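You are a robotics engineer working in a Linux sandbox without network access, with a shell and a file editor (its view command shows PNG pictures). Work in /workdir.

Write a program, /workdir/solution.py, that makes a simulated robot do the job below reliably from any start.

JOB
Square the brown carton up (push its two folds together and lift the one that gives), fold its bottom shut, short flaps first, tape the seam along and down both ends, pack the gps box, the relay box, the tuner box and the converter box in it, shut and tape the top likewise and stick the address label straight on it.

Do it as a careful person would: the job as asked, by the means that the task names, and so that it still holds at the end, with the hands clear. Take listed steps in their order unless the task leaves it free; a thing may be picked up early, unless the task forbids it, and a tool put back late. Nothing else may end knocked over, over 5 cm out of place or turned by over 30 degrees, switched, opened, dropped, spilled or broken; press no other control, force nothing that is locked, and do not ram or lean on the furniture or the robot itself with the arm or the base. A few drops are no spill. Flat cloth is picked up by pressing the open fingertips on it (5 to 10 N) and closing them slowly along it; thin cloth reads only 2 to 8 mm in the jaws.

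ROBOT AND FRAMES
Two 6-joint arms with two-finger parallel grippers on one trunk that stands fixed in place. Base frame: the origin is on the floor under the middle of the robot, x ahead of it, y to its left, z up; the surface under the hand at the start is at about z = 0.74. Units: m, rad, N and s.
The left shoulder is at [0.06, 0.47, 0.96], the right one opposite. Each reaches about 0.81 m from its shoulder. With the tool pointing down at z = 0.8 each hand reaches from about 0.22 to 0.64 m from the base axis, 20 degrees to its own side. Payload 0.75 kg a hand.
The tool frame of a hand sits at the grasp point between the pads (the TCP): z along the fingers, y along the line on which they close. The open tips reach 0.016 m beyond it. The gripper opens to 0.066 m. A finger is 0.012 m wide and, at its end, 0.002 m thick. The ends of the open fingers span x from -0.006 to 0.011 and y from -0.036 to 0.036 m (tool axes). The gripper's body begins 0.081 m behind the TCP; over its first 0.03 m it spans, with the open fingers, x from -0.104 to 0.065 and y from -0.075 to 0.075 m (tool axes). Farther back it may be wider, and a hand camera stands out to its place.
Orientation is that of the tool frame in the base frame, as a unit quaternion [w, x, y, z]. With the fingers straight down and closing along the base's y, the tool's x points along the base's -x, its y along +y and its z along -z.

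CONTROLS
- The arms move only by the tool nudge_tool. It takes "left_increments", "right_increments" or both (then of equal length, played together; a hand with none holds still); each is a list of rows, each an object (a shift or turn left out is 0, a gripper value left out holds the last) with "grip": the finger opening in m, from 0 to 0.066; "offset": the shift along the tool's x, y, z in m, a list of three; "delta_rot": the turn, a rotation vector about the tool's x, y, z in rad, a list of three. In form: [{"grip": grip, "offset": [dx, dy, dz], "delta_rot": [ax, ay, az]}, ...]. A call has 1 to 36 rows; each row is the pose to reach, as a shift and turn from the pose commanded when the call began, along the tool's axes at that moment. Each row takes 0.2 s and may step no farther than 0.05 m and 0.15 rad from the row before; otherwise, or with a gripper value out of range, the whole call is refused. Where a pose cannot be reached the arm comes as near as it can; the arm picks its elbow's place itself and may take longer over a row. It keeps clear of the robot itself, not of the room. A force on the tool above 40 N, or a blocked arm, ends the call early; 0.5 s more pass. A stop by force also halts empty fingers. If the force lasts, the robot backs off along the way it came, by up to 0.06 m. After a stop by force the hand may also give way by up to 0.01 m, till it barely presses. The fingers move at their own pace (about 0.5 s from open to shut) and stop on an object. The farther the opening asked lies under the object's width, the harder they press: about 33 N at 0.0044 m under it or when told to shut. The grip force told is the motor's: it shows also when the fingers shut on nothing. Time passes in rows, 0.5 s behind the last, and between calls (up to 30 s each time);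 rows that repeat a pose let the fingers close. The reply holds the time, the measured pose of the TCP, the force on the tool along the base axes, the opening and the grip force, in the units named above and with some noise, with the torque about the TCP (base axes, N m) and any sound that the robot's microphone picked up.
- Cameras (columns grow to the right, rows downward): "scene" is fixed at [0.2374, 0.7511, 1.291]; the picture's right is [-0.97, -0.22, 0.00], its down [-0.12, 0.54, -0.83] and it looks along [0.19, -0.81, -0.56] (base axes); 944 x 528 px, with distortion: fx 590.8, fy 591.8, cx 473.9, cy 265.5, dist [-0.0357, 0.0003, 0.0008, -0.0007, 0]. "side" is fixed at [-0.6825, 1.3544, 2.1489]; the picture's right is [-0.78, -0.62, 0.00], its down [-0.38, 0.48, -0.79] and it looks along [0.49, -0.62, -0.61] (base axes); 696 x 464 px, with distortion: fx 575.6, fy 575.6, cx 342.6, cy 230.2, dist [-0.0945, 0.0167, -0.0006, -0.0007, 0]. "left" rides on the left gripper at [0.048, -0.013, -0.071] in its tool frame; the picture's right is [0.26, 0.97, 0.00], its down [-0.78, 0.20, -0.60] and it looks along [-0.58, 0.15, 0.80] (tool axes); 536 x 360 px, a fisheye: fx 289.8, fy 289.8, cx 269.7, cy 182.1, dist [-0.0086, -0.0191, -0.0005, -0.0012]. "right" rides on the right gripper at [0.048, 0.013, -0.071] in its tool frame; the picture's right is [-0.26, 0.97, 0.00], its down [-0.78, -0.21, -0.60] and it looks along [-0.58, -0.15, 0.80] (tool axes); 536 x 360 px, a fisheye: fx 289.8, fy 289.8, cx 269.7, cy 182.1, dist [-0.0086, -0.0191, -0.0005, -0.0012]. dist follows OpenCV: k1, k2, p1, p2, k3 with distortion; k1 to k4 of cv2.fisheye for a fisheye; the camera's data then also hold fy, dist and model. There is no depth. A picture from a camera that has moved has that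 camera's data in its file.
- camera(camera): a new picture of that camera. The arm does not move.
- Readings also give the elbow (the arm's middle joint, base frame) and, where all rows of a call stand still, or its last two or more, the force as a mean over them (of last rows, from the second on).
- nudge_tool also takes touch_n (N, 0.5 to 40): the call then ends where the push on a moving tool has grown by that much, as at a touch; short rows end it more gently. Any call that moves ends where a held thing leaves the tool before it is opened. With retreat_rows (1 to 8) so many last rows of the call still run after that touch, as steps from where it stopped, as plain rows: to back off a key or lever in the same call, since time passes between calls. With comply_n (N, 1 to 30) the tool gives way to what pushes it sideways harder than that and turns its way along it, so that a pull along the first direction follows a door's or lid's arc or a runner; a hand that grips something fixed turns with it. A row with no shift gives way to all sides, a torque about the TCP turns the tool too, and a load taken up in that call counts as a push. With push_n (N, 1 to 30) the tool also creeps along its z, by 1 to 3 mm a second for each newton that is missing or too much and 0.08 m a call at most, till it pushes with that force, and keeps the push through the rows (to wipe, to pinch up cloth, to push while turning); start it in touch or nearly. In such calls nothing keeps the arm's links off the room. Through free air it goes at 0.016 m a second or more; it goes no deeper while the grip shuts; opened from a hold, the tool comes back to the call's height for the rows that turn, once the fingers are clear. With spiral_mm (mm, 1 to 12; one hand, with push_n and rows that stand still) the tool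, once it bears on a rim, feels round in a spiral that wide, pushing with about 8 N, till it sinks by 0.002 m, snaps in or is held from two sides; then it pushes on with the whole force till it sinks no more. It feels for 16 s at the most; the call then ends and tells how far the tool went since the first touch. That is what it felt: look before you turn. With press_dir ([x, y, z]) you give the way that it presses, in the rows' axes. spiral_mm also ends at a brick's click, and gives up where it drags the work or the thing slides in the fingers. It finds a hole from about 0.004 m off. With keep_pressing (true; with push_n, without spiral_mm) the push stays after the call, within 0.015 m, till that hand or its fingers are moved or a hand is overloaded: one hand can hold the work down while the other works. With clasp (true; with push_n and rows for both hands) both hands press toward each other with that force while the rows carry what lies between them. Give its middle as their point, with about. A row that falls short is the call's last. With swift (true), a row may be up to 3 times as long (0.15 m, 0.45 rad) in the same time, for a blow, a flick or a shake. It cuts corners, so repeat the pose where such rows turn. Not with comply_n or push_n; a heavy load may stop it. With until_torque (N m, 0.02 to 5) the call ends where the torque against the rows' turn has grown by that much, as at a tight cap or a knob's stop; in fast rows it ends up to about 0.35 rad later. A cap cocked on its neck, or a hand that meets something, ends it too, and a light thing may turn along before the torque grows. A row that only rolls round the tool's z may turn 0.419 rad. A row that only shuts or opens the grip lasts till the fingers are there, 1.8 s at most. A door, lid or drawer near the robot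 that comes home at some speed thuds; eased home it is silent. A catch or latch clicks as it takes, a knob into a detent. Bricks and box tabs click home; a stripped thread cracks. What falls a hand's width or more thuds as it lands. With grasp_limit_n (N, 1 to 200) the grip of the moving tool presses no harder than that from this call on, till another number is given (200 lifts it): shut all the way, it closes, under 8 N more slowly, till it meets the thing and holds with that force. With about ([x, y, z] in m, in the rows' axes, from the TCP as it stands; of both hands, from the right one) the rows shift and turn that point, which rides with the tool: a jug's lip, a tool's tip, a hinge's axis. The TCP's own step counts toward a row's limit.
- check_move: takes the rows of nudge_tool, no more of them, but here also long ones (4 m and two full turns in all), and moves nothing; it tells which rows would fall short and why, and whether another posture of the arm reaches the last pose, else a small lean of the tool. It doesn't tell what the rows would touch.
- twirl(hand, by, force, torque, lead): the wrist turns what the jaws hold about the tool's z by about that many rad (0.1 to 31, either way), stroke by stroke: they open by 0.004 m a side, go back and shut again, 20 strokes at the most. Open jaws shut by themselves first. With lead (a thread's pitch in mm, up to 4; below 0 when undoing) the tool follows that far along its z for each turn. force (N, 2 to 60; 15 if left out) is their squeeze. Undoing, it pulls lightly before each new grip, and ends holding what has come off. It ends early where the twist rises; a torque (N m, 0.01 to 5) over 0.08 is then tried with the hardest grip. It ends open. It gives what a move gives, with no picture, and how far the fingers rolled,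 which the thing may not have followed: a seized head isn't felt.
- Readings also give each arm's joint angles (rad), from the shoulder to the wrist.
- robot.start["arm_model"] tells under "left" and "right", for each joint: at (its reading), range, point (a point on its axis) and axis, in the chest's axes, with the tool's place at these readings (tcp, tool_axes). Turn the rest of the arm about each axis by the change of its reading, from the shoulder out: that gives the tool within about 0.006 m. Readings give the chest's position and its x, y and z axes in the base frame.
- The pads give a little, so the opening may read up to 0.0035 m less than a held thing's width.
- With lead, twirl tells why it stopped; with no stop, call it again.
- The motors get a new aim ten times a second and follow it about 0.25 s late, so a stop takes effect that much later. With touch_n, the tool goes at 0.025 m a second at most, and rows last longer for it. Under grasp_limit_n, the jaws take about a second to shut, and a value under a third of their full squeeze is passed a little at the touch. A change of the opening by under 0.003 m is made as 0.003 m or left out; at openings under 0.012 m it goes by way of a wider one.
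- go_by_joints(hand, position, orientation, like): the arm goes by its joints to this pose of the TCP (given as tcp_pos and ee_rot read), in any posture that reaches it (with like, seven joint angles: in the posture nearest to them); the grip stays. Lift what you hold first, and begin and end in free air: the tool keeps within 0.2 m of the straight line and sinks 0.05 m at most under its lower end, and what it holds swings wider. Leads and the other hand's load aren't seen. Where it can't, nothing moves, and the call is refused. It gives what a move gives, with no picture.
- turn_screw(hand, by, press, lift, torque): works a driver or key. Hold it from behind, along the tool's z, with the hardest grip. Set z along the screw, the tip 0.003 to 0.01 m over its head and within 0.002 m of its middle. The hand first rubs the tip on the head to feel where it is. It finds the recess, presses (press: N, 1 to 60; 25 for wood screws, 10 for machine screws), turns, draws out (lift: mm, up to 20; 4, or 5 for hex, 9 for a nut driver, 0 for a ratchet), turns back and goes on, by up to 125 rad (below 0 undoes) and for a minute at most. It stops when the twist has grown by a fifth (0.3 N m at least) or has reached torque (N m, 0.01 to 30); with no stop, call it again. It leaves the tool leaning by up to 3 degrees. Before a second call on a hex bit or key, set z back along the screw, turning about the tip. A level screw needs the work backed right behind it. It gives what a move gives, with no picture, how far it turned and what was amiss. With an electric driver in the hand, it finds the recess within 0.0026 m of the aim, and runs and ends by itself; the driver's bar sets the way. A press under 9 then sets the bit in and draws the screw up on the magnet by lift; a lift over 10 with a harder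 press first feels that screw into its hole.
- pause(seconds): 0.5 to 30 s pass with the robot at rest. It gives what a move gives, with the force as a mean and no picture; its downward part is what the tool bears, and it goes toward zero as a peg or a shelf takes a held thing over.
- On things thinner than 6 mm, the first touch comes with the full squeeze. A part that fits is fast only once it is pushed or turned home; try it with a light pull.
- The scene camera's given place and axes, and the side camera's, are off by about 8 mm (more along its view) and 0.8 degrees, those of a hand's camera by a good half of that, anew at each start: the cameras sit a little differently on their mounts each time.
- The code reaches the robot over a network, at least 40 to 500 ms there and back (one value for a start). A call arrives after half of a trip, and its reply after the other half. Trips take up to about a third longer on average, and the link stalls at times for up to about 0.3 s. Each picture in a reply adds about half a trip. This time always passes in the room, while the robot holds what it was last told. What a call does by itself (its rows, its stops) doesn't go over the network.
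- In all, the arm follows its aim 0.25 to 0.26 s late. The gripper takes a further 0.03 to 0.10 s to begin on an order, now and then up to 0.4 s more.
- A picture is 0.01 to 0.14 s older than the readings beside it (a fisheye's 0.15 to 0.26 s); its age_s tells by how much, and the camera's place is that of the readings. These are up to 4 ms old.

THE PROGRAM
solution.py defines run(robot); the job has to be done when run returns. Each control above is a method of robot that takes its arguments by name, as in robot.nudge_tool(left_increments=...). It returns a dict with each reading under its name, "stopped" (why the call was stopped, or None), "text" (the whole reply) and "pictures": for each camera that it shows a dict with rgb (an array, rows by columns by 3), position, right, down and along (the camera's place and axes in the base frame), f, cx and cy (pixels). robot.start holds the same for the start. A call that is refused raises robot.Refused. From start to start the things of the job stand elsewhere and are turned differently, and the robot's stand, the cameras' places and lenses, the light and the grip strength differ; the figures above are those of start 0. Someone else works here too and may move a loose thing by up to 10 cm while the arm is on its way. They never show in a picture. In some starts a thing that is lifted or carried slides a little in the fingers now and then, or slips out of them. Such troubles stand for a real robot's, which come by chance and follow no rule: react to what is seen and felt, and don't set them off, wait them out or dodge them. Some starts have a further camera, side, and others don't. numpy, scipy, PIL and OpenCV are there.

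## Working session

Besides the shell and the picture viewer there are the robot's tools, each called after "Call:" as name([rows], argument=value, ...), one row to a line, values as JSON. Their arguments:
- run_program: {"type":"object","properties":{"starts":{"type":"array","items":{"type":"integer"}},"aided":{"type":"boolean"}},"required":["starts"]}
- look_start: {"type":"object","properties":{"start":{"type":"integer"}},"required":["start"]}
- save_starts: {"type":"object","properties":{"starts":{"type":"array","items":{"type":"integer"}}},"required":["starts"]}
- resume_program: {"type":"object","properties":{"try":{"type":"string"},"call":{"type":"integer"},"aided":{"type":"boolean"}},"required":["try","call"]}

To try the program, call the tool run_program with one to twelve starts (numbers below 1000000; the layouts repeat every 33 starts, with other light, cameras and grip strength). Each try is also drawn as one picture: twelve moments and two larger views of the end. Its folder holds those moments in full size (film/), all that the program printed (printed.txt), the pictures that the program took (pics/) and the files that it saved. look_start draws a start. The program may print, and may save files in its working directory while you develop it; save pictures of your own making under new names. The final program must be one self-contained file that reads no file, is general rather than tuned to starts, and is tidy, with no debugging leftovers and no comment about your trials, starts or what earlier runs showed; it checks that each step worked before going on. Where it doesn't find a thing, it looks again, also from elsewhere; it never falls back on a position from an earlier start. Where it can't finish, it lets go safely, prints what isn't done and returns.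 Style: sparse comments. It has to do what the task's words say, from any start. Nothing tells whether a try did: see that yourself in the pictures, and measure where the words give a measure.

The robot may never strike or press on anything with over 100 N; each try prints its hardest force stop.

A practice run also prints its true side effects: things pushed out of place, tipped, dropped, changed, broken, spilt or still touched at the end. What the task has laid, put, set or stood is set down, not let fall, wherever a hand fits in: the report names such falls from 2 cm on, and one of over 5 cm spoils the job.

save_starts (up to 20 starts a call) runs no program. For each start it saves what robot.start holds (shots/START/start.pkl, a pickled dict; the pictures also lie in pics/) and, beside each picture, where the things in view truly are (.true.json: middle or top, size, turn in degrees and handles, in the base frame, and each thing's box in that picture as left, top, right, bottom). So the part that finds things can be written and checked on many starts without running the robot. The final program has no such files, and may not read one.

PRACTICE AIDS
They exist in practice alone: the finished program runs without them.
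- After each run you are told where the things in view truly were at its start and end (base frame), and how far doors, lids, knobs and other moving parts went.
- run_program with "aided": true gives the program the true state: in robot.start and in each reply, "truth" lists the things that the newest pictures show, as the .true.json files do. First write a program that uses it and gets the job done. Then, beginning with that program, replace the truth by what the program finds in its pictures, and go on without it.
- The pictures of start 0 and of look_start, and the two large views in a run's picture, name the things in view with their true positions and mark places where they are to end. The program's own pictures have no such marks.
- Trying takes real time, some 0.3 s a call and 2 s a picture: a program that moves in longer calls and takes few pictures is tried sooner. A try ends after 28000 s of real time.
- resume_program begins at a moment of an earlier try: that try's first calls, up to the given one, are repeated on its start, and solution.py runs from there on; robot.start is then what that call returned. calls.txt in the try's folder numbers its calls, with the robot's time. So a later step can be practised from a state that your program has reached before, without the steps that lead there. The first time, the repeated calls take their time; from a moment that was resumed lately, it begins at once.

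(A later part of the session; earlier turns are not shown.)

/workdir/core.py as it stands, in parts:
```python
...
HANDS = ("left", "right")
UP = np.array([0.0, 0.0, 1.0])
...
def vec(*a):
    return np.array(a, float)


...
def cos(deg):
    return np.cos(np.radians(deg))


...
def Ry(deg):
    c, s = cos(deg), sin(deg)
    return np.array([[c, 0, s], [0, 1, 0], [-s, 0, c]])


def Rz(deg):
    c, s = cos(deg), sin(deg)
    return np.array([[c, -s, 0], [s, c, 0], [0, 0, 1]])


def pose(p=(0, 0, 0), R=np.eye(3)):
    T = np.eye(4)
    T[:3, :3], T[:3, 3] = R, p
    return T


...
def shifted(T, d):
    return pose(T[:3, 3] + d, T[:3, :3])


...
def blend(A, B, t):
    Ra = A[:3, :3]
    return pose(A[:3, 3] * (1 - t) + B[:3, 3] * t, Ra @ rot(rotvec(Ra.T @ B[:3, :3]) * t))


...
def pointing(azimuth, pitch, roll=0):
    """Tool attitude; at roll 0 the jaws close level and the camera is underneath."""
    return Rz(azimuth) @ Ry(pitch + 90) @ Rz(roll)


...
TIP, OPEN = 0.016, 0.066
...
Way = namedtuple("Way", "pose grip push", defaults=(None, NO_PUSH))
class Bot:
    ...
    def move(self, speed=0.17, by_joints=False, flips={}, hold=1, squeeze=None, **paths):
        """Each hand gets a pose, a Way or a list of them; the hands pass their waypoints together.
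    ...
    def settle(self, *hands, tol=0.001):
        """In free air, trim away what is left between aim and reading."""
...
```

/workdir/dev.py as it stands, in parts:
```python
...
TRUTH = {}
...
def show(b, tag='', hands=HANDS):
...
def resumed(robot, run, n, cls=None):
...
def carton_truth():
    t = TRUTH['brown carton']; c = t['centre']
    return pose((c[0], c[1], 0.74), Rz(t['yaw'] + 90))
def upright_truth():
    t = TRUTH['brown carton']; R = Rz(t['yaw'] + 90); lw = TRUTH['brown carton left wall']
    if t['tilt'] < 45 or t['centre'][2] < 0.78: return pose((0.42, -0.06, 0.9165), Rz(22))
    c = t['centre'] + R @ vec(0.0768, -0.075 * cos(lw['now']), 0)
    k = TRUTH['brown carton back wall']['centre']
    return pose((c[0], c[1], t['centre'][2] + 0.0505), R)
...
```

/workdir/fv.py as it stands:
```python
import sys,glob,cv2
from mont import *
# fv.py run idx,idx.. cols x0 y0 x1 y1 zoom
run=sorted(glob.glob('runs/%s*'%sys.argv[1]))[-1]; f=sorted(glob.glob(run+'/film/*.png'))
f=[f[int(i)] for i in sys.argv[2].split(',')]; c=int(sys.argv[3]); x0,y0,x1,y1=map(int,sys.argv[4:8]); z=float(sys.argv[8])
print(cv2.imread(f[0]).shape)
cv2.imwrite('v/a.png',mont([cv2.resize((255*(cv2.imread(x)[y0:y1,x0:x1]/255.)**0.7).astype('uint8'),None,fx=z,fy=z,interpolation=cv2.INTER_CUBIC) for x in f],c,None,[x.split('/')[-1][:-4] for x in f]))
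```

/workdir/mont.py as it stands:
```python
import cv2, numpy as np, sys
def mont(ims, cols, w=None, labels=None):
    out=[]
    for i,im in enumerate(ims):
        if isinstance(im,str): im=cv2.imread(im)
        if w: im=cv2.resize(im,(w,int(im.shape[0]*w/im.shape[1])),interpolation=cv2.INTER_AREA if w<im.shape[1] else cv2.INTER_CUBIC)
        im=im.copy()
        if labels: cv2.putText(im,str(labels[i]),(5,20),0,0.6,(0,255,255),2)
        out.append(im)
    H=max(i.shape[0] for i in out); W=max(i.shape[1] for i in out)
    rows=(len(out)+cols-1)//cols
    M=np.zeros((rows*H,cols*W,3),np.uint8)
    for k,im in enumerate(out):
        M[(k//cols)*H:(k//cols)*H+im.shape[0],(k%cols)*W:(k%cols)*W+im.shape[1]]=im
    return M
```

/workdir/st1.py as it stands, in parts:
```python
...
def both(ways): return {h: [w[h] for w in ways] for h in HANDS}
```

```bash
cd /workdir && cat dev.py st1.py st2.py e7.py dry.py mk
```

```text
# ------------------------------------------------------------ development only
import pickle, glob, traceback
np.set_printoptions(precision=4, suppress=True, linewidth=200)
CAL34 = {'left': (vec(1.5, 1.2, -2.2, 15., -17.3, 32.) / 1000, vec(0, 0.0005, 0.0016)),
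         'right': (vec(-1.8, -2.4, -1.8, -12.8, 7.9, 40.7) / 1000, vec(0, 0.002, -0.0016))}
TRUTH = {}
STATES = []
SHOWN = {}


import io
class Pk(pickle.Pickler):
    def persistent_id(s, o): return o.__name__ if isinstance(o, type) and globals().get(o.__name__) is o and o.__module__ == __name__ else None
class Upk(pickle.Unpickler):
    def persistent_load(s, n): return globals()[n]
def dumps(o):
    f = io.BytesIO(); Pk(f, 2).dump(o); return f.getvalue()
def loads(d): return Upk(io.BytesIO(d)).load()


class Spy:
    def __init__(s, robot):
        s.r, s.start, s.Refused, s.n, s.t = robot, robot.start, robot.Refused, 0, 0
        s.note(robot.start)

    def note(s, r):
        for t in r.get('truth', []): TRUTH[t['name']] = t
        s.fresh = r.get('truth', [])
        s.t = r.get('t', s.t)

    def __getattr__(s, k):
        def call(**kw):
            r = getattr(s.r, k)(**kw); s.n += 1; s.note(r)
            extra = {k: v for k, v in r.items() if (k not in s.start or k == 'heard') and 'allow a turn' not in k and 'mean' not in k and 'so far' not in k}
            if extra and k == 'nudge_tool': print('EXTRA', *extra.values())
            return r
        return call


def short(name):
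    return ''.join('k' if w == 'back' else w[0] for w in name.split()[2:])


def show(b, tag='', hands=HANDS):
    o = '%s [%d t%.0f]' % (tag, b.robot.n, b.robot.t)
    for h in hands:
        a = b.arm[h]; o += ' %s%d,%d,%d F%d,%d,%d' % (h[0], *(a.lag * 1000).round(), *a.force.round())
        if np.abs(a.aim - a.read).max() > 0.15: o += ' dq%s' % (a.aim - a.read).round(2)
    T = sorted(b.robot.fresh, key=lambda t: t['name'])
    w = {short(t['name']): '%s=%.0f' % (short(t['name']), t['now']) for t in T if 'now' in t and short(t['name']) not in ('kw', 'rw')}
    w.update({'c': '%d,%d,%d y%d t%d' % (*np.round(np.array(t['centre']) * 1000), t['yaw'], t['tilt']) for t in T if t['name'] == 'brown carton'})
    print(o, '|', *[v for k, v in w.items() if SHOWN.get(k, k + '=0') != v.replace('-0', '0')]); SHOWN.update({k: v.replace('-0', '0') for k, v in w.items()})
    r = b.robot; b.robot = None; rep = b.reply; b.reply = None
    STATES.append((r.n, tag, dumps(b.__dict__), dict(TRUTH))); b.robot, b.reply = r, rep


def snap(b, *names):
    for n in names: b.robot.camera(camera=n)


def fresh(robot, cls=None):
    b = (cls or Bot)(Spy(robot))
    for h in HANDS: b.arm[h].offsets, b.arm[h].shift = CAL34[h]
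    return b


def resumed(robot, run, n, cls=None):
    S = pickle.load(open(glob.glob('/workdir/runs/%s*/states.pkl' % run)[0], 'rb'))
    STATES.extend(e for e in S if e[0] <= n); e = STATES[-1]; assert e[0] == n, [x[0] for x in S]
    b = object.__new__(cls or Bot); b.__dict__.update(loads(e[2])); TRUTH.update(e[3])
    b.robot = Spy(robot); b.robot.n = n; b.reply = robot.start
    for a in b.arm.values(): a.push = getattr(a, 'push', NO_PUSH); a.flip = getattr(a, 'flip', 1); a.burden = getattr(a, 'burden', None); a.grip = getattr(a, 'grip', 0 if a.width < 0.03 else OPEN); a.working = getattr(a, 'working', vec(0, 0, TIP))
    return b


def safe(f):
    def run(robot):
        try: f(robot)
        except Exception: t = traceback.format_exc().splitlines(); print([l.split()[-3] + l.split()[-1] for l in t if 'solution.py' in l], t[-1])
        finally: pickle.dump(STATES, open('states.pkl', 'wb'))
    return run


def carton_truth():
    t = TRUTH['brown carton']; c = t['centre']
    return pose((c[0], c[1], 0.74), Rz(t['yaw'] + 90))
def upright_truth():
    t = TRUTH['brown carton']; R = Rz(t['yaw'] + 90); lw = TRUTH['brown carton left wall']
    if t['tilt'] < 45 or t['centre'][2] < 0.78: return pose((0.42, -0.06, 0.9165), Rz(22))
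    c = t['centre'] + R @ vec(0.0768, -0.075 * cos(lw['now']), 0)
    k = TRUTH['brown carton back wall']['centre']
    return pose((c[0], c[1], t['centre'][2] + 0.0505), R)
def gun_truth(R0, w=1.0):
    from scipy.optimize import least_squares
    GC, GH = vec(-0.141, 0.05, 0), vec(-0.235, 0.033, 0)
    t = TRUTH['red tape gun']; c = vec(*t['centre']); d = c - vec(*t['handles'][0])
    def f(x):
        R = rot(x) @ R0; y = np.radians(t['yaw'])
        return np.r_[(R @ (GC - GH) - d) / 0.096, w * (np.arccos(np.clip(R[2, 2], -1, 1)) - np.radians(t['tilt'])), w * 0.3 * (R[1, 0] * np.cos(y) - R[0, 0] * np.sin(y)) * np.hypot(R[0, 0], R[1, 0]), 0.01 * x]
    R = rot(least_squares(f, np.zeros(3) + 0.01).x) @ R0
    return pose(c - R @ GC, R)
def gun_show(b, H, B=np.eye(4)):
    if 'Fake' in str(b.robot.r): return H
    if not any(t['name'] == 'red tape gun' for t in b.robot.fresh): print('   gun unseen'); return H
    G = gun_truth((b.right.at @ inv(H))[:3, :3], 0); D = inv(b.right.at @ inv(H)) @ G; L = inv(B) @ G
    print('   roller', (L[:3, 3] * 1000).round(), 'el %.0f' % np.degrees(np.arctan2(-L[2, 0], L[2, 1])), 'off', (D[:3, 3] * 1000).round(), np.degrees(rotvec(D[:3, :3])).round(), 'w%.1f' % (b.right.width * 1000), b.reply['right_wrist_torque'])
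    return inv(G) @ b.right.at
CORNER = vec(0.0105, 0, TIP)
def edge(p, R): return pose(p - R @ CORNER, R)
def cp(T): return apply(T, CORNER)
def cz(a): return cp(a.at)[2]
def creep(b, h, z):
    a = b.arm[h]
    for _ in range(7):
        e = z - cz(a)
        if e < 0.0005: break
        b.move(speed=0.03, **{h: shifted(a.goal, UP * min(0.8 * e, 0.004))})
def square(b):
    R = b.right
    C = carton_truth(); Y = C[:3, 1]
    def L(y, z, p=78.5): return C @ edge(vec(0, y, z), pointing(-90, p, 180))
    def Rt(y, z, p=83): return C @ edge(vec(0.005, y, z), pointing(90, p, 180))
    b.move(left=shifted(b.left.goal, UP * 0.05), right=shifted(b.right.goal, UP * 0.05))
    b.move(by_joints=True, left=Way(L(0.116, 0.08), 0), right=Way(Rt(-0.266, 0.08), 0))
    b.move(left=L(0.116, 0.02), right=Rt(-0.266, 0.02))
    b.move(speed=0.04, left=Way(L(0.116, 0.004), push=-UP * 7), right=Rt(-0.266, 0.005)); show(b, 'down')
    b.move(speed=0.03, right=Way(Rt(-0.25, 0.005), push=Y * 4)); show(b, 'close up')
    y0 = apply(inv(C), cp(R.at))[1]
    c = 0.0042
    b.move(speed=0.04, right=[Rt(y0 - 0.004, 0.006), Way(Rt(y0 - 0.004, 0.001), push=-UP * 3)]); show(b, 'table')
    z0 = cz(R)
    b.move(speed=0.03, right=shifted(R.goal, UP * (c + z0 - cp(R.goal)[2] - 0.003)))
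    creep(b, 'right', z0 + c)
    b.play({'right': [(R.aim + vec(0.05 * t, 0, 0, 0, 0, 0), None, NO_PUSH) for t in (0.2, 0.4, 0.6, 0.8, 1, 1)]}); show(b, 'preload'); print(cz(R) - z0)
    _, y0, z0 = apply(inv(C), cp(R.at))
    def arc(a, s=0, p=83, f=5):
        return Way(Rt(y0 + 0.15 * (1 - cos(a)) - s, z0 + 0.15 * sin(a) - 0.005 + 0.003 * min(a / 45, 1), p), push=(Y * cos(a) - UP * sin(a)) * f)
    GL = b.left.goal
    span = lambda: norm(cp(R.at) - cp(b.left.at))
    b.move(speed=0.04, right=[Way(R.at, push=Y * 7), Way(arc(12).pose, push=Y * 8)]); d0 = span()
    for a, f in ((12, 20), (28, 20)):
        b.move(speed=0.04, hold=2, right=Way(arc(a).pose, push=(Y - UP * sin(a / 2)) * f), left=Way(GL, push=-UP * 4 - Y * (f - 8) * 0.7)); show(b, 'push %d %.1f' % (f, (d0 - span()) * 1000))
    if d0 - span() < 0.006 and b.right.force.any() and "Fake" not in str(b.robot.r): return
    b.move(speed=0.06, right=arc(30, f=7), left=Way(L(0.116, 0.007, 75), push=-Y * 6)); show(b, 'arc30')
    s = 0.09
    def stop(a, s, p, up=0.0): return Way(L(0.116 - s - up * cos(a), 0.007 + up * sin(a), p), push=-Y * 7 * (cos(a) + 0.4 * sin(a)))
    b.move(speed=0.06, right=[arc(40, 0.02, 83, 7), arc(52, 0.045, 80, 7), arc(64, 0.07, 77, 7)], left=[stop(40, 0.02, 73), stop(52, 0.045, 73), stop(64, 0.07, 68)]); show(b, 'arc64')
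    b.move(speed=0.06, right=[arc(80, s, 75, 8)], left=[stop(80, s, 55, 0.02)]); show(b, 'arc80')
    b.move(left=[L(0.16 - s, 0.06, 55), L(0.26 - s, 0.2, 55)], right=arc(90, s, 75, 8)); show(b, 'left away')
    b.move(speed=0.06, right=[arc(105, s, 75, 7), arc(120, s, 75, 4)]); show(b, 'arc120')
    b.move(speed=0.06, hold=12, right=[arc(135, s, 75, 4)]); show(b, 'arc135')
    b.move(speed=0.08, right=[shifted(arc(120, s, 75, 0).pose, UP * 0.005), shifted(arc(100, s, 75, 0).pose, UP * 0.03)]); show(b, 'off')

def both(ways): return {h: [w[h] for w in ways] for h in HANDS}
SG = -1
def pinch(K, pitch, grip=None, back=0.0, press=0):
    R = pointing(0, pitch, 0)
    return {h: Way(K @ pose(vec(0, s * 0.11, 0) - back * R[:, 2], R), grip, -UP * press) for h, s in (('left', 1), ('right', -1))}
def stand_up(b, W):
    C = carton_truth(); th = TRUTH['brown carton left wall']['now']
    F0 = C @ pose((0.1255, -0.075 * cos(th), 0)); F1 = W @ pose((-0.078, 0, 0)); F1[2, 3] = 0.74
    def at(F, a): return F @ pose(Ry(a) @ vec(-0.239, 0, 0.078))
    p0, p1 = 48, 105
    P0 = at(F0, 0)
    b.move(right=shifted(b.right.goal, vec(0, -0.1, 0.1)))
    b.move(by_joints=True, **pinch(shifted(P0, UP * 0.1), p0, 0.05, 0.07))
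    b.move(**both([pinch(P0, p0, None, 0.05)])); b.settle(*HANDS)
    b.move(speed=0.08, **pinch(P0, p0))
    b.move(hold=5, squeeze=20, **pinch(P0, p0, 0)); show(b, 'pinched')
    def carried(t):
        return pinch(at(shifted(blend(F0, F1, np.clip(1.25 * t - 0.25, 0, 1)), UP * 0.025 * min(1, 4 * t)), (p1 - p0) * t), p0 + (p1 - p0) * t)
    b.move(speed=0.1, **both([carried(t) for t in np.arange(1, 9) / 8])); show(b, 'carried')
    P1 = at(F1, 90); foot = at(F1, p1 - p0)
    b.move(speed=0.04, **pinch(foot, p1, press=3)); show(b, 'foot')
    b.move(speed=0.06, squeeze=2, **both([pinch(blend(foot, P1, 0.4), p1 - 3, press=3)])); show(b, 'half')
    b.move(speed=0.06, **both([pinch(P1, 92, press=2)])); show(b, 'rolled')
    b.move(hold=3, squeeze=200, **pinch(P1, 85, 0.04))
    b.move(**pinch(P1, 70, 0.04, 0.05)); show(b, 'stands')
def clasp(K, phi, half, f=0.0):
    out = {}
    for h, s in (('left', 1), ('right', -1)):
        R = Ry(phi) @ pointing(-90 * s, 38)
        out[h] = Way(K @ pose(vec(0, s * half, 0) - R @ vec(-0.0055, 0, TIP), R), 0.05, -s * f * K[:3, 1])
    return out
def quarter(b, K0, K1, lift, first, sg=SG):
    a0, a1 = -60 * sg, 30 * sg
    if first: b.move(by_joints=True, flips={'left': -1, 'right': 1}, **clasp(shifted(K0, UP * 0.1), a0, 0.18))
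    b.move(**both([clasp(K0, a0, 0.135)])); b.settle(*HANDS); show(b, 'beside')
    b.move(speed=0.05, **both([clasp(K0, a0, 0.112), clasp(K0, a0, 0.112, 8)]))
    def at(t): return clasp(shifted(blend(K0, K1, t), UP * lift), a0 + (a1 - a0) * t, 0.112, 8)
    b.move(speed=0.1, **both([at(t) for t in np.linspace(0, 1, 7)])); show(b, 'turned')
    b.move(speed=0.06, **clasp(K1, a1, 0.112, 8))
    b.move(speed=0.05, **both([clasp(K1, a1, 0.112), clasp(K1, a1, 0.135)])); show(b, 'let go')
def turn_over(b, B, W, sg=SG):
    def centre(T, z): return pose((*T[:2, 3], 0.74 + z), T[:3, :3])
    C0, C1, C2 = centre(B, 0.126), centre(W, 0.0768), centre(W, 0.0523)
    for k, (A, E, p) in enumerate(((C0, C1, vec(-0.02 * sg, 0, 0.005)), (C1, C2, vec(-0.02 * sg, 0, 0.035)))):
        quarter(b, A @ pose(p), E @ pose(Ry(90 * sg) @ p), 0.05, k == 0)
    b.move(**clasp(shifted(C2, UP * 0.18), 0, 0.19)); show(b, 'off')
def lookat(arm, eye, target, roll=0):
    d = unit(vec(*target) - vec(*eye)); s = -SIDE[arm.hand]
    M = np.column_stack([[0.26 * s, 0.97, 0], [-0.78, 0.2 * s, -0.6], [-0.58, 0.15 * s, 0.8]]); U, _, V = np.linalg.svd(M); M = U @ V
    r = unit(np.cross(d, UP)); C = np.column_stack([r, np.cross(d, r), d]) @ Rz(roll)
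    return pose(eye, C) @ inv(pose((0.048, -0.013 * s, -0.071), M))
@safe
def run(robot):
    b = resumed(robot, '086', 116)
    turn_over(b, upright_truth(), pose((0.40, -0.065, 0.74), Rz(35)))
# kinematic dry run of solution.py:  dry.py [run call]
import sys,pickle,glob,runpy,numpy as np,os
G=runpy.run_path('/workdir/solution.py'); globals().update(G)
class Fake:
    class Refused(Exception): pass
    def __init__(s):
        s.start=pickle.load(open('/workdir/shots/1/start.pkl','rb')); s.t=0; s.log=[]; s.full=[]
        import lay; s.truth=list(lay.things(1).values())
        s.q={h:np.delete(s.start[h+'_joint angles'],2) for h in HANDS}; s.g={h:0.066 for h in HANDS}
        s.cmd={h:forward(h,s.q[h]) for h in HANDS}
        if len(sys.argv)>2:
            e=[e for e in pickle.load(open(glob.glob('/workdir/runs/%s*/states.pkl'%sys.argv[1])[0],'rb')) if e[0]<=int(sys.argv[2])][-1]
            d=loads(e[2]); s.truth=list(e[3].values())
            for h in HANDS: s.q[h]=d['arm'][h].read; s.cmd[h]=d['arm'][h].sent
        s.start=s.reply()
    def reply(s):
        r=dict(s.start); r.update(t=s.t,truth=s.truth,stopped=None)
        for h in HANDS: r[h+'_joint angles']=np.insert(s.q[h],2,0).tolist(); r[h+'_gripper_width']=s.g[h]
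        return r
    def go(s,h,T):
        c=[inverse(h,T,f) for f in (1,-1)]
        if c[0] is None: print('DRY out of reach',h,T[:3,3]); return
        q=min(c,key=lambda q:np.abs(q-s.q[h]).sum())+SAG[0]+SAG[1]*own_weight(h,s.q[h])
        if np.abs(q-s.q[h]).max()>0.3: print('DRY jump',h,s.q[h],q)
        s.q[h]=q; s.cmd[h]=T; s.full.append((h,s.t,q)); s.log.append((h,s.t,own_weight(h,q)[1],abs(q[4]),abs(q[3]),abs(q[5])))
    def go_by_joints(s,hand,position,orientation,like):
        w,x,y,z=orientation; s.q[hand]=np.delete(like,2); s.go(hand,pose(position,Rotation.from_quat([x,y,z,w]).as_matrix())); s.t+=1; return s.reply()
    def nudge_tool(s,**k):
        for h in HANDS:
            rows=k.get(h+'_increments'); T0=s.cmd[h]
            for r in rows or []:
                T=T0@pose(r['offset'],rot(r['delta_rot'])); d=gap(T,s.cmd[h])
                if d[0]>0.05 or d[1]>0.15: print('DRY row too long',h,d)
                s.go(h,T); s.g[h]=r.get('grip',s.g[h])
            if rows: n=len(rows)
        s.t+=n*0.2+0.7; return s.reply()
    def camera(s,**k): return s.reply()
    def pause(s,**k): return s.reply()
f=Fake(); os.chdir('/tmp'); run(f)

for h in HANDS:
    L=np.array([l[1:] for l in f.log if l[0]==h])
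    if len(L): print(h,'moment %.1f@%d'%(L[:,1].max(),L[L[:,1].argmax(),0]),'|q4|min %.2f@%d'%(L[:,2].min(),L[L[:,2].argmin(),0]),'q3max %.2f@%d'%(L[:,3].max(),L[L[:,3].argmax(),0]),'q5max %.2f@%d'%(L[:,4].max(),L[L[:,4].argmax(),0]))
if os.environ.get('Q'):
    h,a,e=os.environ['Q'].split(); seen=None
    for l in f.full:
        if l[0]==h and float(a)<=l[1]<=float(e) and (seen is None or np.abs(l[2]-seen).max()>0.3): print('%.0f'%l[1],l[2].round(2)); seen=l[2]
#!/bin/bash
cat core.py dev.py $@ > solution.py
```

```bash
cd /workdir && cat st3.py
```

```text
def finger(B, p, R, side=0.0, grip=0, push=NO_PUSH):
    return Way(B @ pose(vec(*p) - R @ (CORNER + vec(0, side, 0)), R), grip, B[:3, :3] @ push)
SPAN = 0.046
def holdway(B, y, z, f=0, pitch=40, x=0):
    return finger(B, (x, y, z), pointing(-90, pitch), 0, SPAN, -UP * f)
def fold_shorts(b, B):
    def shorts(a, r=0.047, f=0):
        y, z = 0.11 - r * sin(a) + 0.002 * cos(a), -0.0035 + r * cos(a) + 0.002 * sin(a)
        pitch = np.interp(a, (60, 100, 150), (30, 40, 70))
        return {h: finger(B, (0, s * y, z), pointing(-90 * s, pitch), push=vec(0, -s * cos(a), -sin(a)) * f) for h, s in (('left', 1), ('right', -1))}
    b.move(**{h: shifted(b.arm[h].goal, B[:3, 1] * 0.06 * s + UP * 0.02) for h, s in (('left', 1), ('right', -1))})
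    b.move(by_joints=True, **shorts(-35, 0.075)); show(b, 'by')
    b.move(speed=0.12, **both([shorts(a, np.interp(a, (90, 150), (0.05, 0.025)), np.interp(a, (0, 20, 90, 155), (0, 3, 4, 9))) for a in (*range(-15, 141, 15), 155)])); show(b, 'shorts in')
    b.take(b.robot.pause(seconds=12))
    b.move(**both([shorts(120, 0.03), shorts(80), shorts(20, 0.11)])); show(b, 'shorts off')
def fold_longs(b, B):
    def longs(a, lift=0.0, f=0, pitch=24, skew=30):
        slope, lap = min(18, 90 - a), np.interp(a, (0, 70), (0.02, 0.035))
        x = 0.075 - 0.075 * sin(a) + 0.002 * cos(a) + lap * cos(slope)
        z = 0.075 * cos(a) + 0.002 * sin(a) - lap * sin(slope) + lift
        return {h: finger(B @ pose(R=Rz(turn)), (x, -0.06, z), pointing(90 - skew, pitch), 0.002, push=vec(-sin(slope), 0, -cos(slope)) * f) for h, turn in (('left', 180), ('right', 0))}
    b.move(by_joints=True, flips={'left': -1}, **{h: shifted(w.pose, B[:3, 1] * 0.06 * s) for (h, w), s in zip(longs(0, 0.05).items(), (1, -1))})
    b.move(**longs(0, 0.015)); b.settle(*HANDS); show(b, 'beside')
    b.move(speed=0.08, **both([longs(0, 0, 2), longs(10, 0, 5), longs(22, 0, 7)])); show(b, '22')
    b.move(speed=0.08, **both([longs(35, 0, 7), longs(50, 0, 6)])); show(b, '50')
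    b.move(speed=0.08, **both([longs(65, 0, 6), longs(80, 0, 9), longs(90, 0, 12)])); show(b, '90')
    near = (-SPAN / 2 - 0.002, 0.06, 0.003)
    b.move(speed=0.08, left=[finger(B, near, pointing(-90, 35), 0, 0, -UP * 11), finger(B, near, pointing(-90, 38, 12), 0, 0, -UP * 11)])
    b.move(speed=0.02, left=finger(B, near, pointing(-90, 38, 12), -SPAN / 2 - 0.002, SPAN, -UP * 11)); show(b, 'open')
    b.move(speed=0.05, left=[holdway(B, 0.06, 0.003, 12), holdway(B, 0.06, 0.003, 18)]); show(b, 'both')
    b.move(right=[longs(90, 0.02)['right'], shifted(longs(90, 0.06)['right'].pose, -B[:3, 1] * 0.08)]); show(b, 'off')
def gunR(az, el, up=90): return Rz(az) @ Ry(el) @ Rx(up)
GRASP = pose((-0.192, 0.033, -0.005), pointing(0, 90, 180))
def rolled(G0, t):
    az, p = heading(G0[:3, 0]), G0[:3, 3]
    R = gunR(az - 25 * t * t, 55 * t ** 0.8, 8 + 82 * t); c = abs(R[2, 2])
    return pose((p[0], p[1], 0.74 + 0.029 * c + 0.0125 * np.sqrt(1 - c * c)), R)
def gun_up(G0): return pose((G0[0, 3] - 0.08, G0[1, 3], 0.86), gunR(-50, 90))
def fetch(b):
    G0 = b.G0 = gun_truth(np.eye(3))
    T = G0 @ GRASP; T[:3, :3] = (rolled(G0, 0) @ GRASP)[:3, :3]
    b.move(right=Way(pose((0.4, -0.34, 0.98), pointing(25, 60, 0)), 0.055), by_joints=True)
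    b.jump('right', b.right.need(T @ pose((0, 0, -0.19)), b.right.aim, -1))
    b.move(right=T @ pose((0, 0, -0.06))); b.settle('right')
    b.move(speed=0.08, right=T)
    b.move(hold=5, squeeze=200, right=Way(T, 0)); show(b, 'gripped')
    b.move(speed=0.1, right=[rolled(G0, t) @ GRASP for t in (0.05, 0.15, 0.3, 0.45, 0.6, 0.75, 0.9, 1)])
    b.right.trim *= 0; b.right.burden = 3.5, apply(inv(GRASP), (-0.115, 0.05, 0)); b.right.working = inv(GRASP)[:3, 3]
    b.move(right=gun_up(G0) @ GRASP); show(b, 'gun up'); b.H = gun_show(b, GRASP)
def put_back(b):
    G0 = b.G0
    b.move(right=[gun_up(G0) @ b.H, shifted(rolled(G0, 1), UP * 0.03) @ b.H]); show(b, 'above', ['right'])
    b.move(speed=0.06, right=shifted(rolled(G0, 1), UP * 0.002) @ b.H); show(b, 'touch', ['right'])
    b.right.burden, b.right.working = None, vec(0, 0, TIP)
    b.move(speed=0.1, right=[rolled(G0, t) @ b.H for t in (0.9, 0.75, 0.6, 0.45, 0.3, 0.15, 0.05, 0)]); show(b, 'lying', ['right'])
    b.move(speed=0.05, hold=3, right=Way(shifted(b.right.goal, -UP * 0.002), 0.055))
    b.move(right=b.right.goal @ pose((0, 0, -0.19)))
    b.jump('right', b.right.need(pose((0.4, -0.34, 0.98), pointing(25, 60, 0)))); show(b, 'free')
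def tape1(b, B):
    def G(y, z, el, f=NO_PUSH): return Way(B @ pose((0, y, z), gunR(-90, el)) @ b.H, push=B[:3, :3] @ f)
    def say(t): show(b, t, ['right']); gun_show(b, b.H, B)
    b.move(right=[G(-0.17, -0.02, 110), G(-0.14, -0.05, 130)]); show(b, 'at wall'); b.H = gun_show(b, b.H, B)
    b.move(speed=0.04, right=G(-0.124, -0.05, 130, vec(0, 6, 0))); say('on wall')
    b.move(speed=0.04, right=G(-0.124, -0.015, 130, vec(0, 4, 3))); say('up wall')
    b.move(speed=0.05, right=[G(-0.128, 0.0, 130, vec(0, 0, 3)), G(-0.126, 0.03, 125, vec(0, 0, 3)), G(-0.1, 0.028, 110, vec(0, 2, 2)), G(-0.092, 0.0145, 100, vec(0, 1, -7))]); say('on top')
    b.move(speed=0.05, right=[G(0, 0.0145, 90, vec(0, 1, -8)), G(0, 0.0145, 90, vec(0, -1, -10))]); say('along'); snap(b, 'left')
    b.move(speed=0.05, left=[holdway(B, 0.06, 0.004), holdway(B, 0.06, 0.025)]); show(b, 'left up')
    b.move(left=[holdway(B, 0.08, 0.03), finger(B, (0.056, 0.07, 0.025), pointing(-135, 35))])
    b.move(speed=0.06, left=finger(B, (0.056, 0.06, 0.003), pointing(-135, 35), push=-UP * 14)); show(b, 'held')
    b.move(speed=0.05, right=G(0.095, 0.0145, 55, -UP * 7)); say('end')
def tape2(b, B):
    def G(y, z, el, f=NO_PUSH): return Way(B @ pose((0, y, z), gunR(-90, el)) @ b.H, push=B[:3, :3] @ f)
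    def say(t): show(b, t, ['right']); gun_show(b, b.H, B)
    b.move(speed=0.05, right=[G(0.1, 0.027, 55, vec(0, 1, 0)), G(0.135, 0.024, 50, vec(0, 3, 0))]); say('out')
    b.move(speed=0.05, right=[G(0.135, -0.015, 42, vec(0, 0, -3))]); say('over')
    b.move(speed=0.04, right=G(0.125, -0.017, 40, vec(0, -5, -2))); say('on wall')
    b.move(speed=0.04, right=G(0.125, -0.045, 40, vec(0, -5, -3))); say('down')
```

```bash
cd /workdir && python3 - <<'EOF'
s=open('st2.py').read()
look=s[s.index('def lookat'):]
new='''def both(ways): return {h: [w[h] for w in ways] for h in HANDS}
def pinch(K, pitch, grip=None, back=0.0, press=0):
    R = pointing(0, pitch, 0)
    return {h: Way(K @ pose(vec(0, s * 0.11, 0) - back * R[:, 2], R), grip, -UP * press) for h, s in (('left', 1), ('right', -1))}
def tube_foot():
    return carton_truth() @ pose((0.1255, -0.075 * cos(TRUTH['brown carton left wall']['now']), 0))
def stand_up(b, F0, W, length=0.239):
    F1 = W @ pose((-0.078, 0, 0)); F1[2, 3] = 0.74
    def at(F, a): return F @ pose(Ry(a) @ vec(-length, 0, 0.078))
    p0, p1 = 48, 105
    P0 = at(F0, 0)
    b.move(by_joints=True, **pinch(shifted(P0, UP * 0.1), p0, 0.05, 0.07))
    b.move(**both([pinch(P0, p0, None, 0.05)])); b.settle(*HANDS)
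    b.move(speed=0.08, **pinch(P0, p0))
    b.move(hold=5, squeeze=20, **pinch(P0, p0, 0)); show(b, 'pinched')
    def carried(t):
        return pinch(at(shifted(blend(F0, F1, np.clip(1.25 * t - 0.25, 0, 1)), UP * 0.025 * min(1, 4 * t)), (p1 - p0) * t), p0 + (p1 - p0) * t)
    b.move(speed=0.1, **both([carried(t) for t in np.arange(1, 9) / 8])); show(b, 'carried')
    P1 = at(F1, 90); foot = at(F1, p1 - p0)
    b.move(speed=0.04, **pinch(foot, p1, press=3)); show(b, 'foot')
    b.move(speed=0.06, squeeze=2, **both([pinch(blend(foot, P1, 0.4), p1 - 3, press=3)])); show(b, 'half')
    b.move(speed=0.06, **both([pinch(P1, 92, press=2)])); show(b, 'rolled')
    b.move(hold=3, squeeze=200, **pinch(P1, 85, 0.04))
    b.move(**pinch(P1, 70, 0.04, 0.05)); show(b, 'stands')
def clasp(K, phi, half, f=0.0):
    out = {}
    for h, s in (('left', 1), ('right', -1)):
        R = Ry(phi) @ pointing(-90 * s, LEAN)
        out[h] = Way(K @ pose(vec(0, s * half, 0) - R @ vec(-0.0055, 0, TIP), R), 0.05, -s * f * K[:3, 1])
    return out
LEAN, A0 = 30, -60
def lay_down(b, B, F):
    K0, K1 = B @ pose((0, 0, -0.055)), F @ pose((-0.06, 0, 0.0768))
    b.move(by_joints=True, flips=FL, **clasp(shifted(K0, UP * 0.1), A0, 0.15))
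    b.move(**clasp(K0, A0, 0.135)); b.settle(*HANDS); show(b, 'beside')
    b.move(speed=0.05, **both([clasp(K0, A0, 0.112), clasp(K0, A0, 0.112, 8)])); show(b, 'clasped')
    def at(t): return clasp(shifted(blend(K0, K1, min(1, 1.5 * t)), UP * np.interp(t, (0, 0.6, 1), (0.03, 0.08, 0.02))), A0 + 90 * t, 0.112, 8)
    b.move(speed=0.1, **both([at(t) for t in np.linspace(0, 1, 7)])); show(b, 'turned')
    b.move(speed=0.06, **clasp(K1, A0 + 90, 0.112, 8)); show(b, 'down')
    b.move(speed=0.05, **both([clasp(K1, A0 + 90, 0.112), clasp(K1, A0 + 90, 0.14)])); show(b, 'let go')
    b.move(**clasp(shifted(K1, UP * 0.14), 0, 0.16)); show(b, 'off')
FL = {}
'''
open('st2.py','w').write(new+look)
open('e7.py','w').write('''@safe
def run(robot):
    b = resumed(robot, '086', 116)
    F = pose((0.50, -0.03, 0.74), Rz(5))
    lay_down(b, upright_truth(), F)
    stand_up(b, F, pose((0.40, -0.065, 0.74), Rz(35)), 0.168)
''')
EOF
./mk st1.py st2.py st3.py e7.py; Q="right 0 100" python3 dry.py 086 116 | cut -c1-150 | grep -v '\[[0-9]* t'
```

```text
left moment 12.7@33 |q4|min 0.00@0 q3max 1.80@20 q5max 2.00@30
right moment 12.3@42 |q4|min 0.00@22 q3max 1.98@18 q5max 2.14@32
0 [ 0.33 -0.2   2.16  0.02  0.57 -0.19]
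0 [ 0.3  -0.04  2.03 -0.29  0.22 -0.17]
0 [ 0.28  0.11  1.89 -0.61 -0.13 -0.15]
0 [ 0.26  0.26  1.76 -0.92 -0.48 -0.12]
0 [ 0.23  0.42  1.63 -1.24 -0.84 -0.1 ]
0 [ 0.21  0.57  1.5  -1.54 -1.18 -0.08]
12 [ 0.35  0.57  1.68 -1.78 -1.16  0.29]
12 [ 0.36  0.51  1.72 -1.83 -1.11  0.61]
12 [ 0.36  0.51  1.77 -1.84 -1.08  0.95]
12 [ 0.34  0.7   1.59 -1.92 -1.26  1.27]
20 [ 0.2   0.35  1.76 -1.97 -1.22  1.08]
22 [ 0.4   0.27  1.82 -1.75 -0.81  1.19]
22 [ 0.6   0.19  1.89 -1.54 -0.4   1.28]
22 [ 0.79  0.12  1.95 -1.33  0.    1.38]
22 [ 0.99  0.05  2.01 -1.12  0.4   1.47]
22 [ 1.18 -0.03  2.07 -0.92  0.8   1.56]
26 [ 1.21  0.16  2.2  -1.08  0.74  1.9 ]
34 [ 1.01  0.24  2.04 -0.81  0.62  1.51]
34 [ 0.91  0.16  1.98 -0.44  0.7   1.02]
34 [ 0.83  0.12  1.94 -0.21  0.81  0.68]
34 [ 0.72  0.16  1.81 -0.03  1.05  0.33]
34 [0.66 0.29 1.56 0.03 1.41 0.09]
42 [0.66 0.56 1.25 0.02 1.47 0.01]
46 [0.67 0.42 1.42 0.   1.1  0.02]
```

Call:
resume_program(try="086_start34", call=116, aided=true)

```text
start 34: the program ran to its end; ended at 271 s after 21 calls; force stops 0; side effects: none; picture: runs/087_start34/film.png
truly, at the start (base frame, m): brown carton middle [0.462, 0.041, 0.742], turned -86.0 degrees; gps box middle [0.508, 0.296, 0.76], turned 106.0 degrees; brown carton inside top [0.418, 0.038, 0.818], turned -86.0 degrees; relay box middle [0.475, 0.381, 0.757], turned 106.0 degrees; tuner box middle [0.39, 0.26, 0.756], turned 106.0 degrees; converter box middle [0.358, 0.347, 0.762], turned 106.0 degrees; address label middle [0.334, -0.519, 0.815], turned -104.0 degrees; brown carton back bottom flap middle [0.385, -0.115, 0.751], turned to 0.0 degrees (shut 90.0, open 0.0); brown carton front bottom flap middle [0.373, 0.034, 0.742], turned to 0.0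 degrees (shut 90.0, open 0.0); brown carton left bottom flap middle [0.375, 0.07, 0.748], turned to 0.0 degrees (shut 90.0, open 0.0); brown carton right bottom flap middle [0.392, -0.15, 0.744], turned to -0.0 degrees (shut 90.0, open 0.0); black order tray middle [0.43, 0.321, 0.747], turned 106.0 degrees; brown carton back wall middle [0.474, -0.108, 0.751], turned to 178.0 degrees (shut 90.0, open 0.0); brown carton left wall middle [0.459, 0.076, 0.748], turned to 2.0 degrees (shut 90.0, open 0.0); brown carton left top flap middle [0.544, 0.083, 0.748], turned to 0.0 degrees (shut 90.0, open 0.0); brown carton back top flap middle [0.562, -0.101, 0.751], turned to 0.0 degrees (shut 90.0, open 0.0)
truly, at the end (base frame, m): brown carton middle [0.368, -0.007, 0.866], turned -90.0 degrees; gps box middle [0.508, 0.296, 0.76], turned 106.0 degrees; brown carton inside top [0.445, -0.007, 0.911], turned -90.0 degrees; relay box middle [0.475, 0.381, 0.757], turned 106.0 degrees; tuner box middle [0.39, 0.26, 0.756], turned 106.0 degrees; converter box middle [0.358, 0.347, 0.762], turned 106.0 degrees; address label middle [0.334, -0.519, 0.815], turned -104.0 degrees; brown carton right bottom flap middle [0.447, -0.084, 0.913], turned to 89.9 degrees (shut 90.0, open 0.0); brown carton front bottom flap middle [0.406, -0.007, 0.917], turned to 90.2 degrees (shut 90.0, open 0.0); brown carton right wall middle [0.445, -0.122, 0.866], turned to 87.4 degrees (shut 90.0, open 0.0); brown carton left bottom flap middle [0.443, 0.064, 0.913], turned to 90.4 degrees (shut 90.0, open 0.0); brown carton back bottom flap middle [0.483, -0.013, 0.917], turned to 90.2 degrees (shut 90.0, open 0.0); brown carton left wall middle [0.444, 0.102, 0.866], turned to 87.4 degrees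 (shut 90.0, open 0.0); brown carton right top flap middle [0.445, -0.121, 0.782], turned to 0.7 degrees (shut 90.0, open 0.0); brown carton front top flap middle [0.367, -0.007, 0.778], turned to -0.9 degrees (shut 90.0, open 0.0); brown carton back wall middle [0.521, -0.013, 0.866], turned to 92.6 degrees (shut 90.0, open 0.0)
truly, parts that move: brown carton back bottom flap turns from 90 (shut) to 0 (open) degrees: 0 at the start, 0 to 90.3 on the way, 90.2 at the end; brown carton front bottom flap turns from 90 (shut) to 0 (open) degrees: 0 at the start, 0 to 90.3 on the way, 90.2 at the end; brown carton left bottom flap turns from 90 (shut) to 0 (open) degrees: 0 at the start, 0 to 90.8 on the way, 90.4 at the end; brown carton right bottom flap turns from 90 (shut) to 0 (open) degrees: -0 at the start, -0 to 89.9 on the way, 89.9 at the end; brown carton back wall turns from 90 (shut) to 0 (open) degrees: 178 at the start, 92.6 to 178 on the way, 92.6 at the end; brown carton left wall turns from 90 (shut) to 0 (open) degrees: 2 at the start, 2 to 87.4 on the way, 87.4 at the end; brown carton left top flap turns from 90 (shut) to 0 (open) degrees: 0 at the start, 0 to 1.5 on the way, 1.4 at the end; brown carton back top flap turns from 90 (shut) to 0 (open) degrees: 0 at the start, 0 to 2 on the way, 1.3 at the end
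beside [120 t232] l-1,2,-2 F1,-1,-1 r1,1,0 F0,0,1 | kbf=90 ktf=2 fbf=90 ftf=2 lbf=91 lw=87 353,-88,866 y-54 t90
clasped [121 t235] l0,0,0 F-6,9,3 r1,-1,-1 F7,-6,-1 | ktf=1 352,-87,867 y-53 t90
turned [122 t240] l4,0,1 F-6,11,2 r2,-2,0 F-4,-9,2 | ftf=1 342,-42,866 y-82 t90
down [123 t242] l3,0,1 F-5,9,2 r1,-2,0 F-3,-9,2 | ltf=2 341,-42,866 y-82 t90
let go [124 t244] l2,-1,1 F4,-2,-4 r0,0,0 F3,2,-4 |
off [125 t245] l2,-1,2 F5,-2,-1 r1,1,0 F5,1,-2 |
pinched [131 t258] l0,1,-1 F0,3,1 r-2,-3,-2 F-1,-1,0 | ftf=-1 lbf=90 349,-40,866 y-83 t90
carried [132 t262] l0,-1,-1 F2,-7,0 r-1,0,-1 F-3,-2,0 | ltf=1 355,-38,866 y-85 t90
foot [133 t264] l0,-1,3 F0,-2,1 r-1,1,1 F1,1,1 |
half [134 t266] l-1,-1,3 F5,-7,0 r0,1,2 F-4,-3,-1 |
rolled [135 t268] l1,0,1 F4,-6,-1 r0,2,1 F-5,-3,1 | 360,-34,866 y-84 t90
stands [137 t271] l1,0,-1 F-2,6,-2 r-1,1,-1 F5,4,0 | 368,-7,866 y-90 t90
```

```bash
cd /workdir && python3 fv.py 087 0,1,2,3,4,5 3 120 40 520 340 1.2 && ls runs/087_start34/film
```

```text
(400, 640, 3)
00_202s.png
01_215s.png
02_215s.png
03_229s.png
04_229s.png
05_242s.png
06_242s.png
07_255s.png
08_255s.png
09_269s.png
10_269s.png
11_271s.png
```

View /workdir/v/a.png

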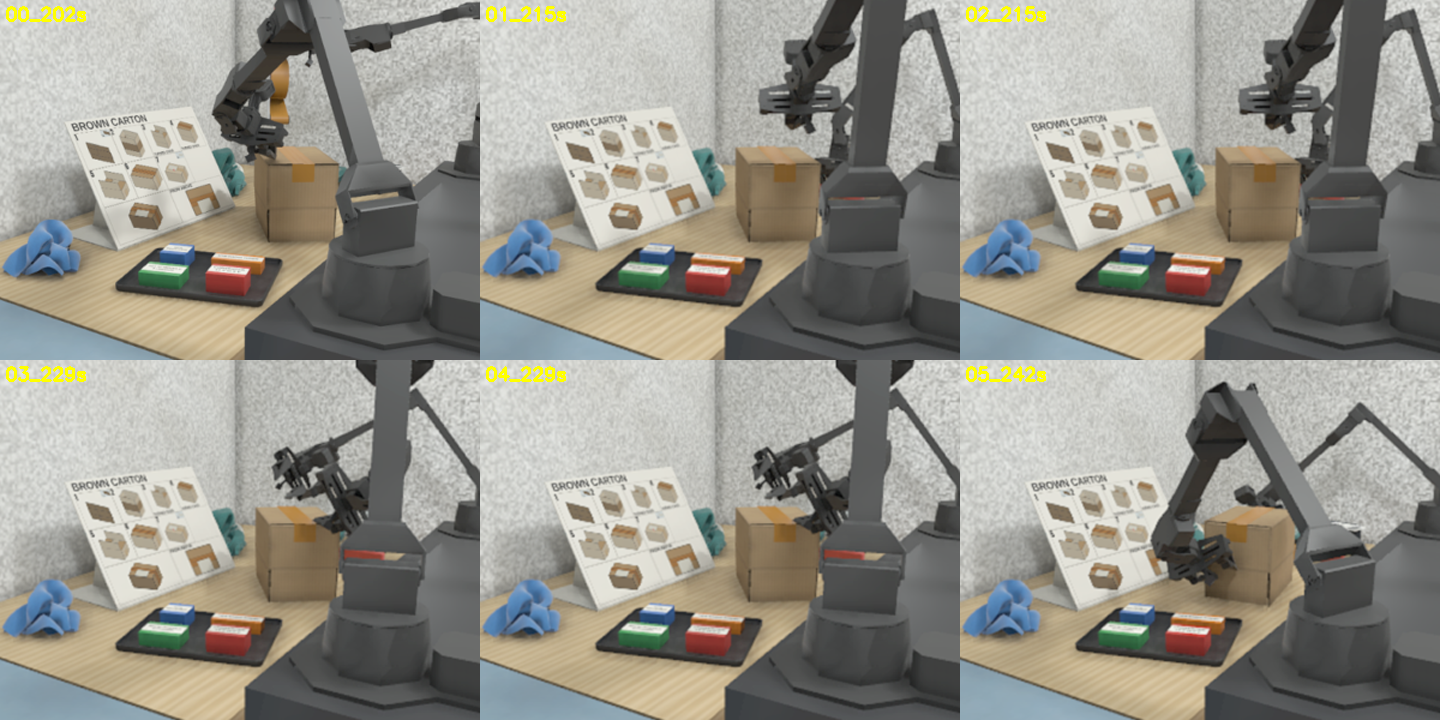

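```bash
cd /workdir && cat > e7.py <<'EOF'
@safe
def run(robot):
    global LEAN
    b = resumed(robot, '087', 137)
    first = True
    for LEAN in (30, 12, 3):
        B = upright_truth(); K0 = B @ pose((0, 0, -0.04))
        if first: b.move(**clasp(shifted(K0, UP * 0.1), 0, 0.15), by_joints=True); first = False
        b.move(**clasp(K0, 0, 0.135)); b.settle(*HANDS)
        b.move(speed=0.05, **both([clasp(K0, 0, 0.112), clasp(K0, 0, 0.112, 8)])); show(b, 'clasped %d' % LEAN)
        K1 = shifted(K0, UP * 0.03)
        b.move(speed=0.08, **clasp(K1, 0, 0.112, 8)); show(b, 'lifted')
        b.move(speed=0.08, **clasp(K1, -20, 0.112, 8)); show(b, 'turned')
        b.move(speed=0.08, **both([clasp(K1, 0, 0.112, 8), clasp(K0, 0, 0.112, 8)]))
        b.move(speed=0.05, **both([clasp(K0, 0, 0.112), clasp(K0, 0, 0.135)])); show(b, 'let go')
EOF
./mk st1.py st2.py st3.py e7.py; python3 dry.py 087 137 | cut -c1-150 | grep -v '\[[0-9]* t'
```

```text
left moment 12.5@0 |q4|min 0.04@0 q3max 1.92@0 q5max 1.73@0
right moment 10.7@33 |q4|min 0.80@12 q3max 1.84@36 q5max 2.94@36
```

Call:
resume_program(try="087_start34", call=137, aided=true)

```text
start 34: the program ran to its end; ended at 311 s after 25 calls; force stops 0; side effects: none; picture: runs/088_start34/film.png
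truly, at the start (base frame, m): brown carton middle [0.462, 0.041, 0.742], turned -86.0 degrees; gps box middle [0.508, 0.296, 0.76], turned 106.0 degrees; brown carton inside top [0.418, 0.038, 0.818], turned -86.0 degrees; relay box middle [0.475, 0.381, 0.757], turned 106.0 degrees; tuner box middle [0.39, 0.26, 0.756], turned 106.0 degrees; converter box middle [0.358, 0.347, 0.762], turned 106.0 degrees; address label middle [0.334, -0.519, 0.815], turned -104.0 degrees; brown carton back bottom flap middle [0.385, -0.115, 0.751], turned to 0.0 degrees (shut 90.0, open 0.0); brown carton front bottom flap middle [0.373, 0.034, 0.742], turned to 0.0 degrees (shut 90.0, open 0.0); brown carton left bottom flap middle [0.375, 0.07, 0.748], turned to 0.0 degrees (shut 90.0, open 0.0); brown carton right bottom flap middle [0.392, -0.15, 0.744], turned to -0.0 degrees (shut 90.0, open 0.0); black order tray middle [0.43, 0.321, 0.747], turned 106.0 degrees; brown carton back wall middle [0.474, -0.108, 0.751], turned to 178.0 degrees (shut 90.0, open 0.0); brown carton left wall middle [0.459, 0.076, 0.748], turned to 2.0 degrees (shut 90.0, open 0.0); brown carton left top flap middle [0.544, 0.083, 0.748], turned to 0.0 degrees (shut 90.0, open 0.0); brown carton back top flap middle [0.562, -0.101, 0.751], turned to 0.0 degrees (shut 90.0, open 0.0)
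truly, at the end (base frame, m): brown carton middle [0.382, -0.024, 0.866], turned -74.0 degrees; gps box middle [0.508, 0.296, 0.76], turned 106.0 degrees; brown carton inside top [0.456, -0.003, 0.911], turned -74.0 degrees; relay box middle [0.475, 0.381, 0.757], turned 106.0 degrees; tuner box middle [0.39, 0.26, 0.756], turned 106.0 degrees; converter box middle [0.358, 0.347, 0.762], turned 106.0 degrees; address label middle [0.334, -0.519, 0.815], turned -104.0 degrees; brown carton right wall middle [0.488, -0.113, 0.866], turned to 87.5 degrees (shut 90.0, open 0.0); brown carton left wall middle [0.426, 0.102, 0.866], turned to 87.5 degrees (shut 90.0, open 0.0); brown carton right bottom flap middle [0.479, -0.076, 0.913], turned to 89.9 degrees (shut 90.0, open 0.0); brown carton left bottom flap middle [0.435, 0.065, 0.913], turned to 90.4 degrees (shut 90.0, open 0.0); brown carton right top flap middle [0.488, -0.113, 0.782], turned to 0.9 degrees (shut 90.0, open 0.0); brown carton left top flap middle [0.426, 0.101, 0.782], turned to 1.4 degrees (shut 90.0, open 0.0); brown carton back bottom flap middle [0.495, 0.002, 0.917], turned to 90.1 degrees (shut 90.0, open 0.0); brown carton front bottom flap middle [0.419, -0.013, 0.917], turned to 90.2 degrees (shut 90.0, open 0.0); brown carton back wall middle [0.531, 0.013, 0.866], turned to 92.5 degrees (shut 90.0, open 0.0)
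truly, parts that move: brown carton back bottom flap turns from 90 (shut) to 0 (open) degrees: 0 at the start, 0 to 90.3 on the way, 90.1 at the end; brown carton front bottom flap turns from 90 (shut) to 0 (open) degrees: 0 at the start, 0 to 90.3 on the way, 90.2 at the end; brown carton left bottom flap turns from 90 (shut) to 0 (open) degrees: 0 at the start, 0 to 90.8 on the way, 90.4 at the end; brown carton right bottom flap turns from 90 (shut) to 0 (open) degrees: -0 at the start, -0 to 90.3 on the way, 89.9 at the end; brown carton back wall turns from 90 (shut) to 0 (open) degrees: 178 at the start, 92.5 to 178 on the way, 92.5 at the end; brown carton left wall turns from 90 (shut) to 0 (open) degrees: 2 at the start, 2 to 87.5 on the way, 87.5 at the end; brown carton left top flap turns from 90 (shut) to 0 (open) degrees: 0 at the start, 0 to 1.5 on the way, 1.4 at the end; brown carton back top flap turns from 90 (shut) to 0 (open) degrees: 0 at the start, 0 to 1 on the way, 1 at the end
clasped 30 [142 t280] l-4,0,-3 F-5,11,1 r-1,-1,0 F0,-10,1 | kbf=90 fbf=90 lbf=90 ltf=1 lw=87 rbf=90 rtf=1 379,-22,866 y-76 t90
lifted [143 t281] l-2,1,-2 F-2,10,-3 r0,-1,1 F2,-9,-2 |
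turned [144 t283] l-3,1,-3 F4,6,-3 r0,0,0 F6,-6,-3 | 379,-23,866 y-76 t90
let go [146 t287] l-1,1,-2 F3,-2,-2 r1,0,0 F4,2,-2 | 382,-22,866 y-76 t90
clasped 12 [150 t292] l2,2,1 F-6,11,2 r-4,1,1 F-1,-10,1 | 382,-24,866 y-74 t90
lifted [151 t293] l5,3,3 F1,6,-5 r-3,1,4 F7,-6,-4 | 381,-25,894 y-74 t90
turned [152 t295] l3,2,3 F1,5,-4 r-3,1,2 F8,-7,-2 | 389,-23,869 y-74 t70
let go [154 t299] l0,-1,1 F2,-1,-3 r0,-1,2 F2,0,0 | 382,-22,866 y-75 t90
clasped 3 [158 t304] l2,3,0 F-6,11,3 r-6,3,-1 F3,-10,0 | lw=88 384,-25,866 y-73 t90
lifted [159 t305] l4,3,0 F1,6,-4 r-4,2,0 F9,-6,-4 | 382,-25,896 y-73 t90
turned [160 t307] l4,3,1 F-1,7,-4 r-4,3,-1 F6,-7,-3 | 389,-24,871 y-73 t70
let go [162 t311] l0,1,-1 F2,-2,-4 r-2,-1,0 F-1,0,1 | 382,-24,866 y-74 t90
```

```bash
cd /workdir && python3 - <<'EOF'
s=open('st2.py').read()
s=s.replace("LEAN, A0 = 30, -60","LEAN, A0 = 9, -65").replace("K0, K1 = B @ pose((0, 0, -0.055)), F @ pose((-0.06, 0, 0.0768))","K0, K1 = B @ pose((-0.04, 0, -0.035)), F @ pose((-0.039, 0, 0.1168))").replace("R), 0.05, -s * f","R), 0.04, -s * f")
s=s.replace("(0.03, 0.08, 0.02)","(0.03, 0.06, 0.02)")
open('st2.py','w').write(s)
open('e7.py','w').write('''@safe
def run(robot):
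    b = resumed(robot, '086', 116)
    F = pose((0.50, -0.03, 0.74), Rz(5))
    lay_down(b, upright_truth(), F)
    stand_up(b, F, pose((0.40, -0.065, 0.74), Rz(35)), 0.168)
''')
EOF
./mk st1.py st2.py st3.py e7.py; Q="right 0 28" python3 dry.py 086 116 | cut -c1-150 | grep -v '\[[0-9]* t'
```

```text
['410,run', '615,run', '520,lay_down', '282,move', '297,leg', '175,need'] <run_path>.Failed: the right hand cannot reach [ 0.485 -0.202  0.98 ]
```

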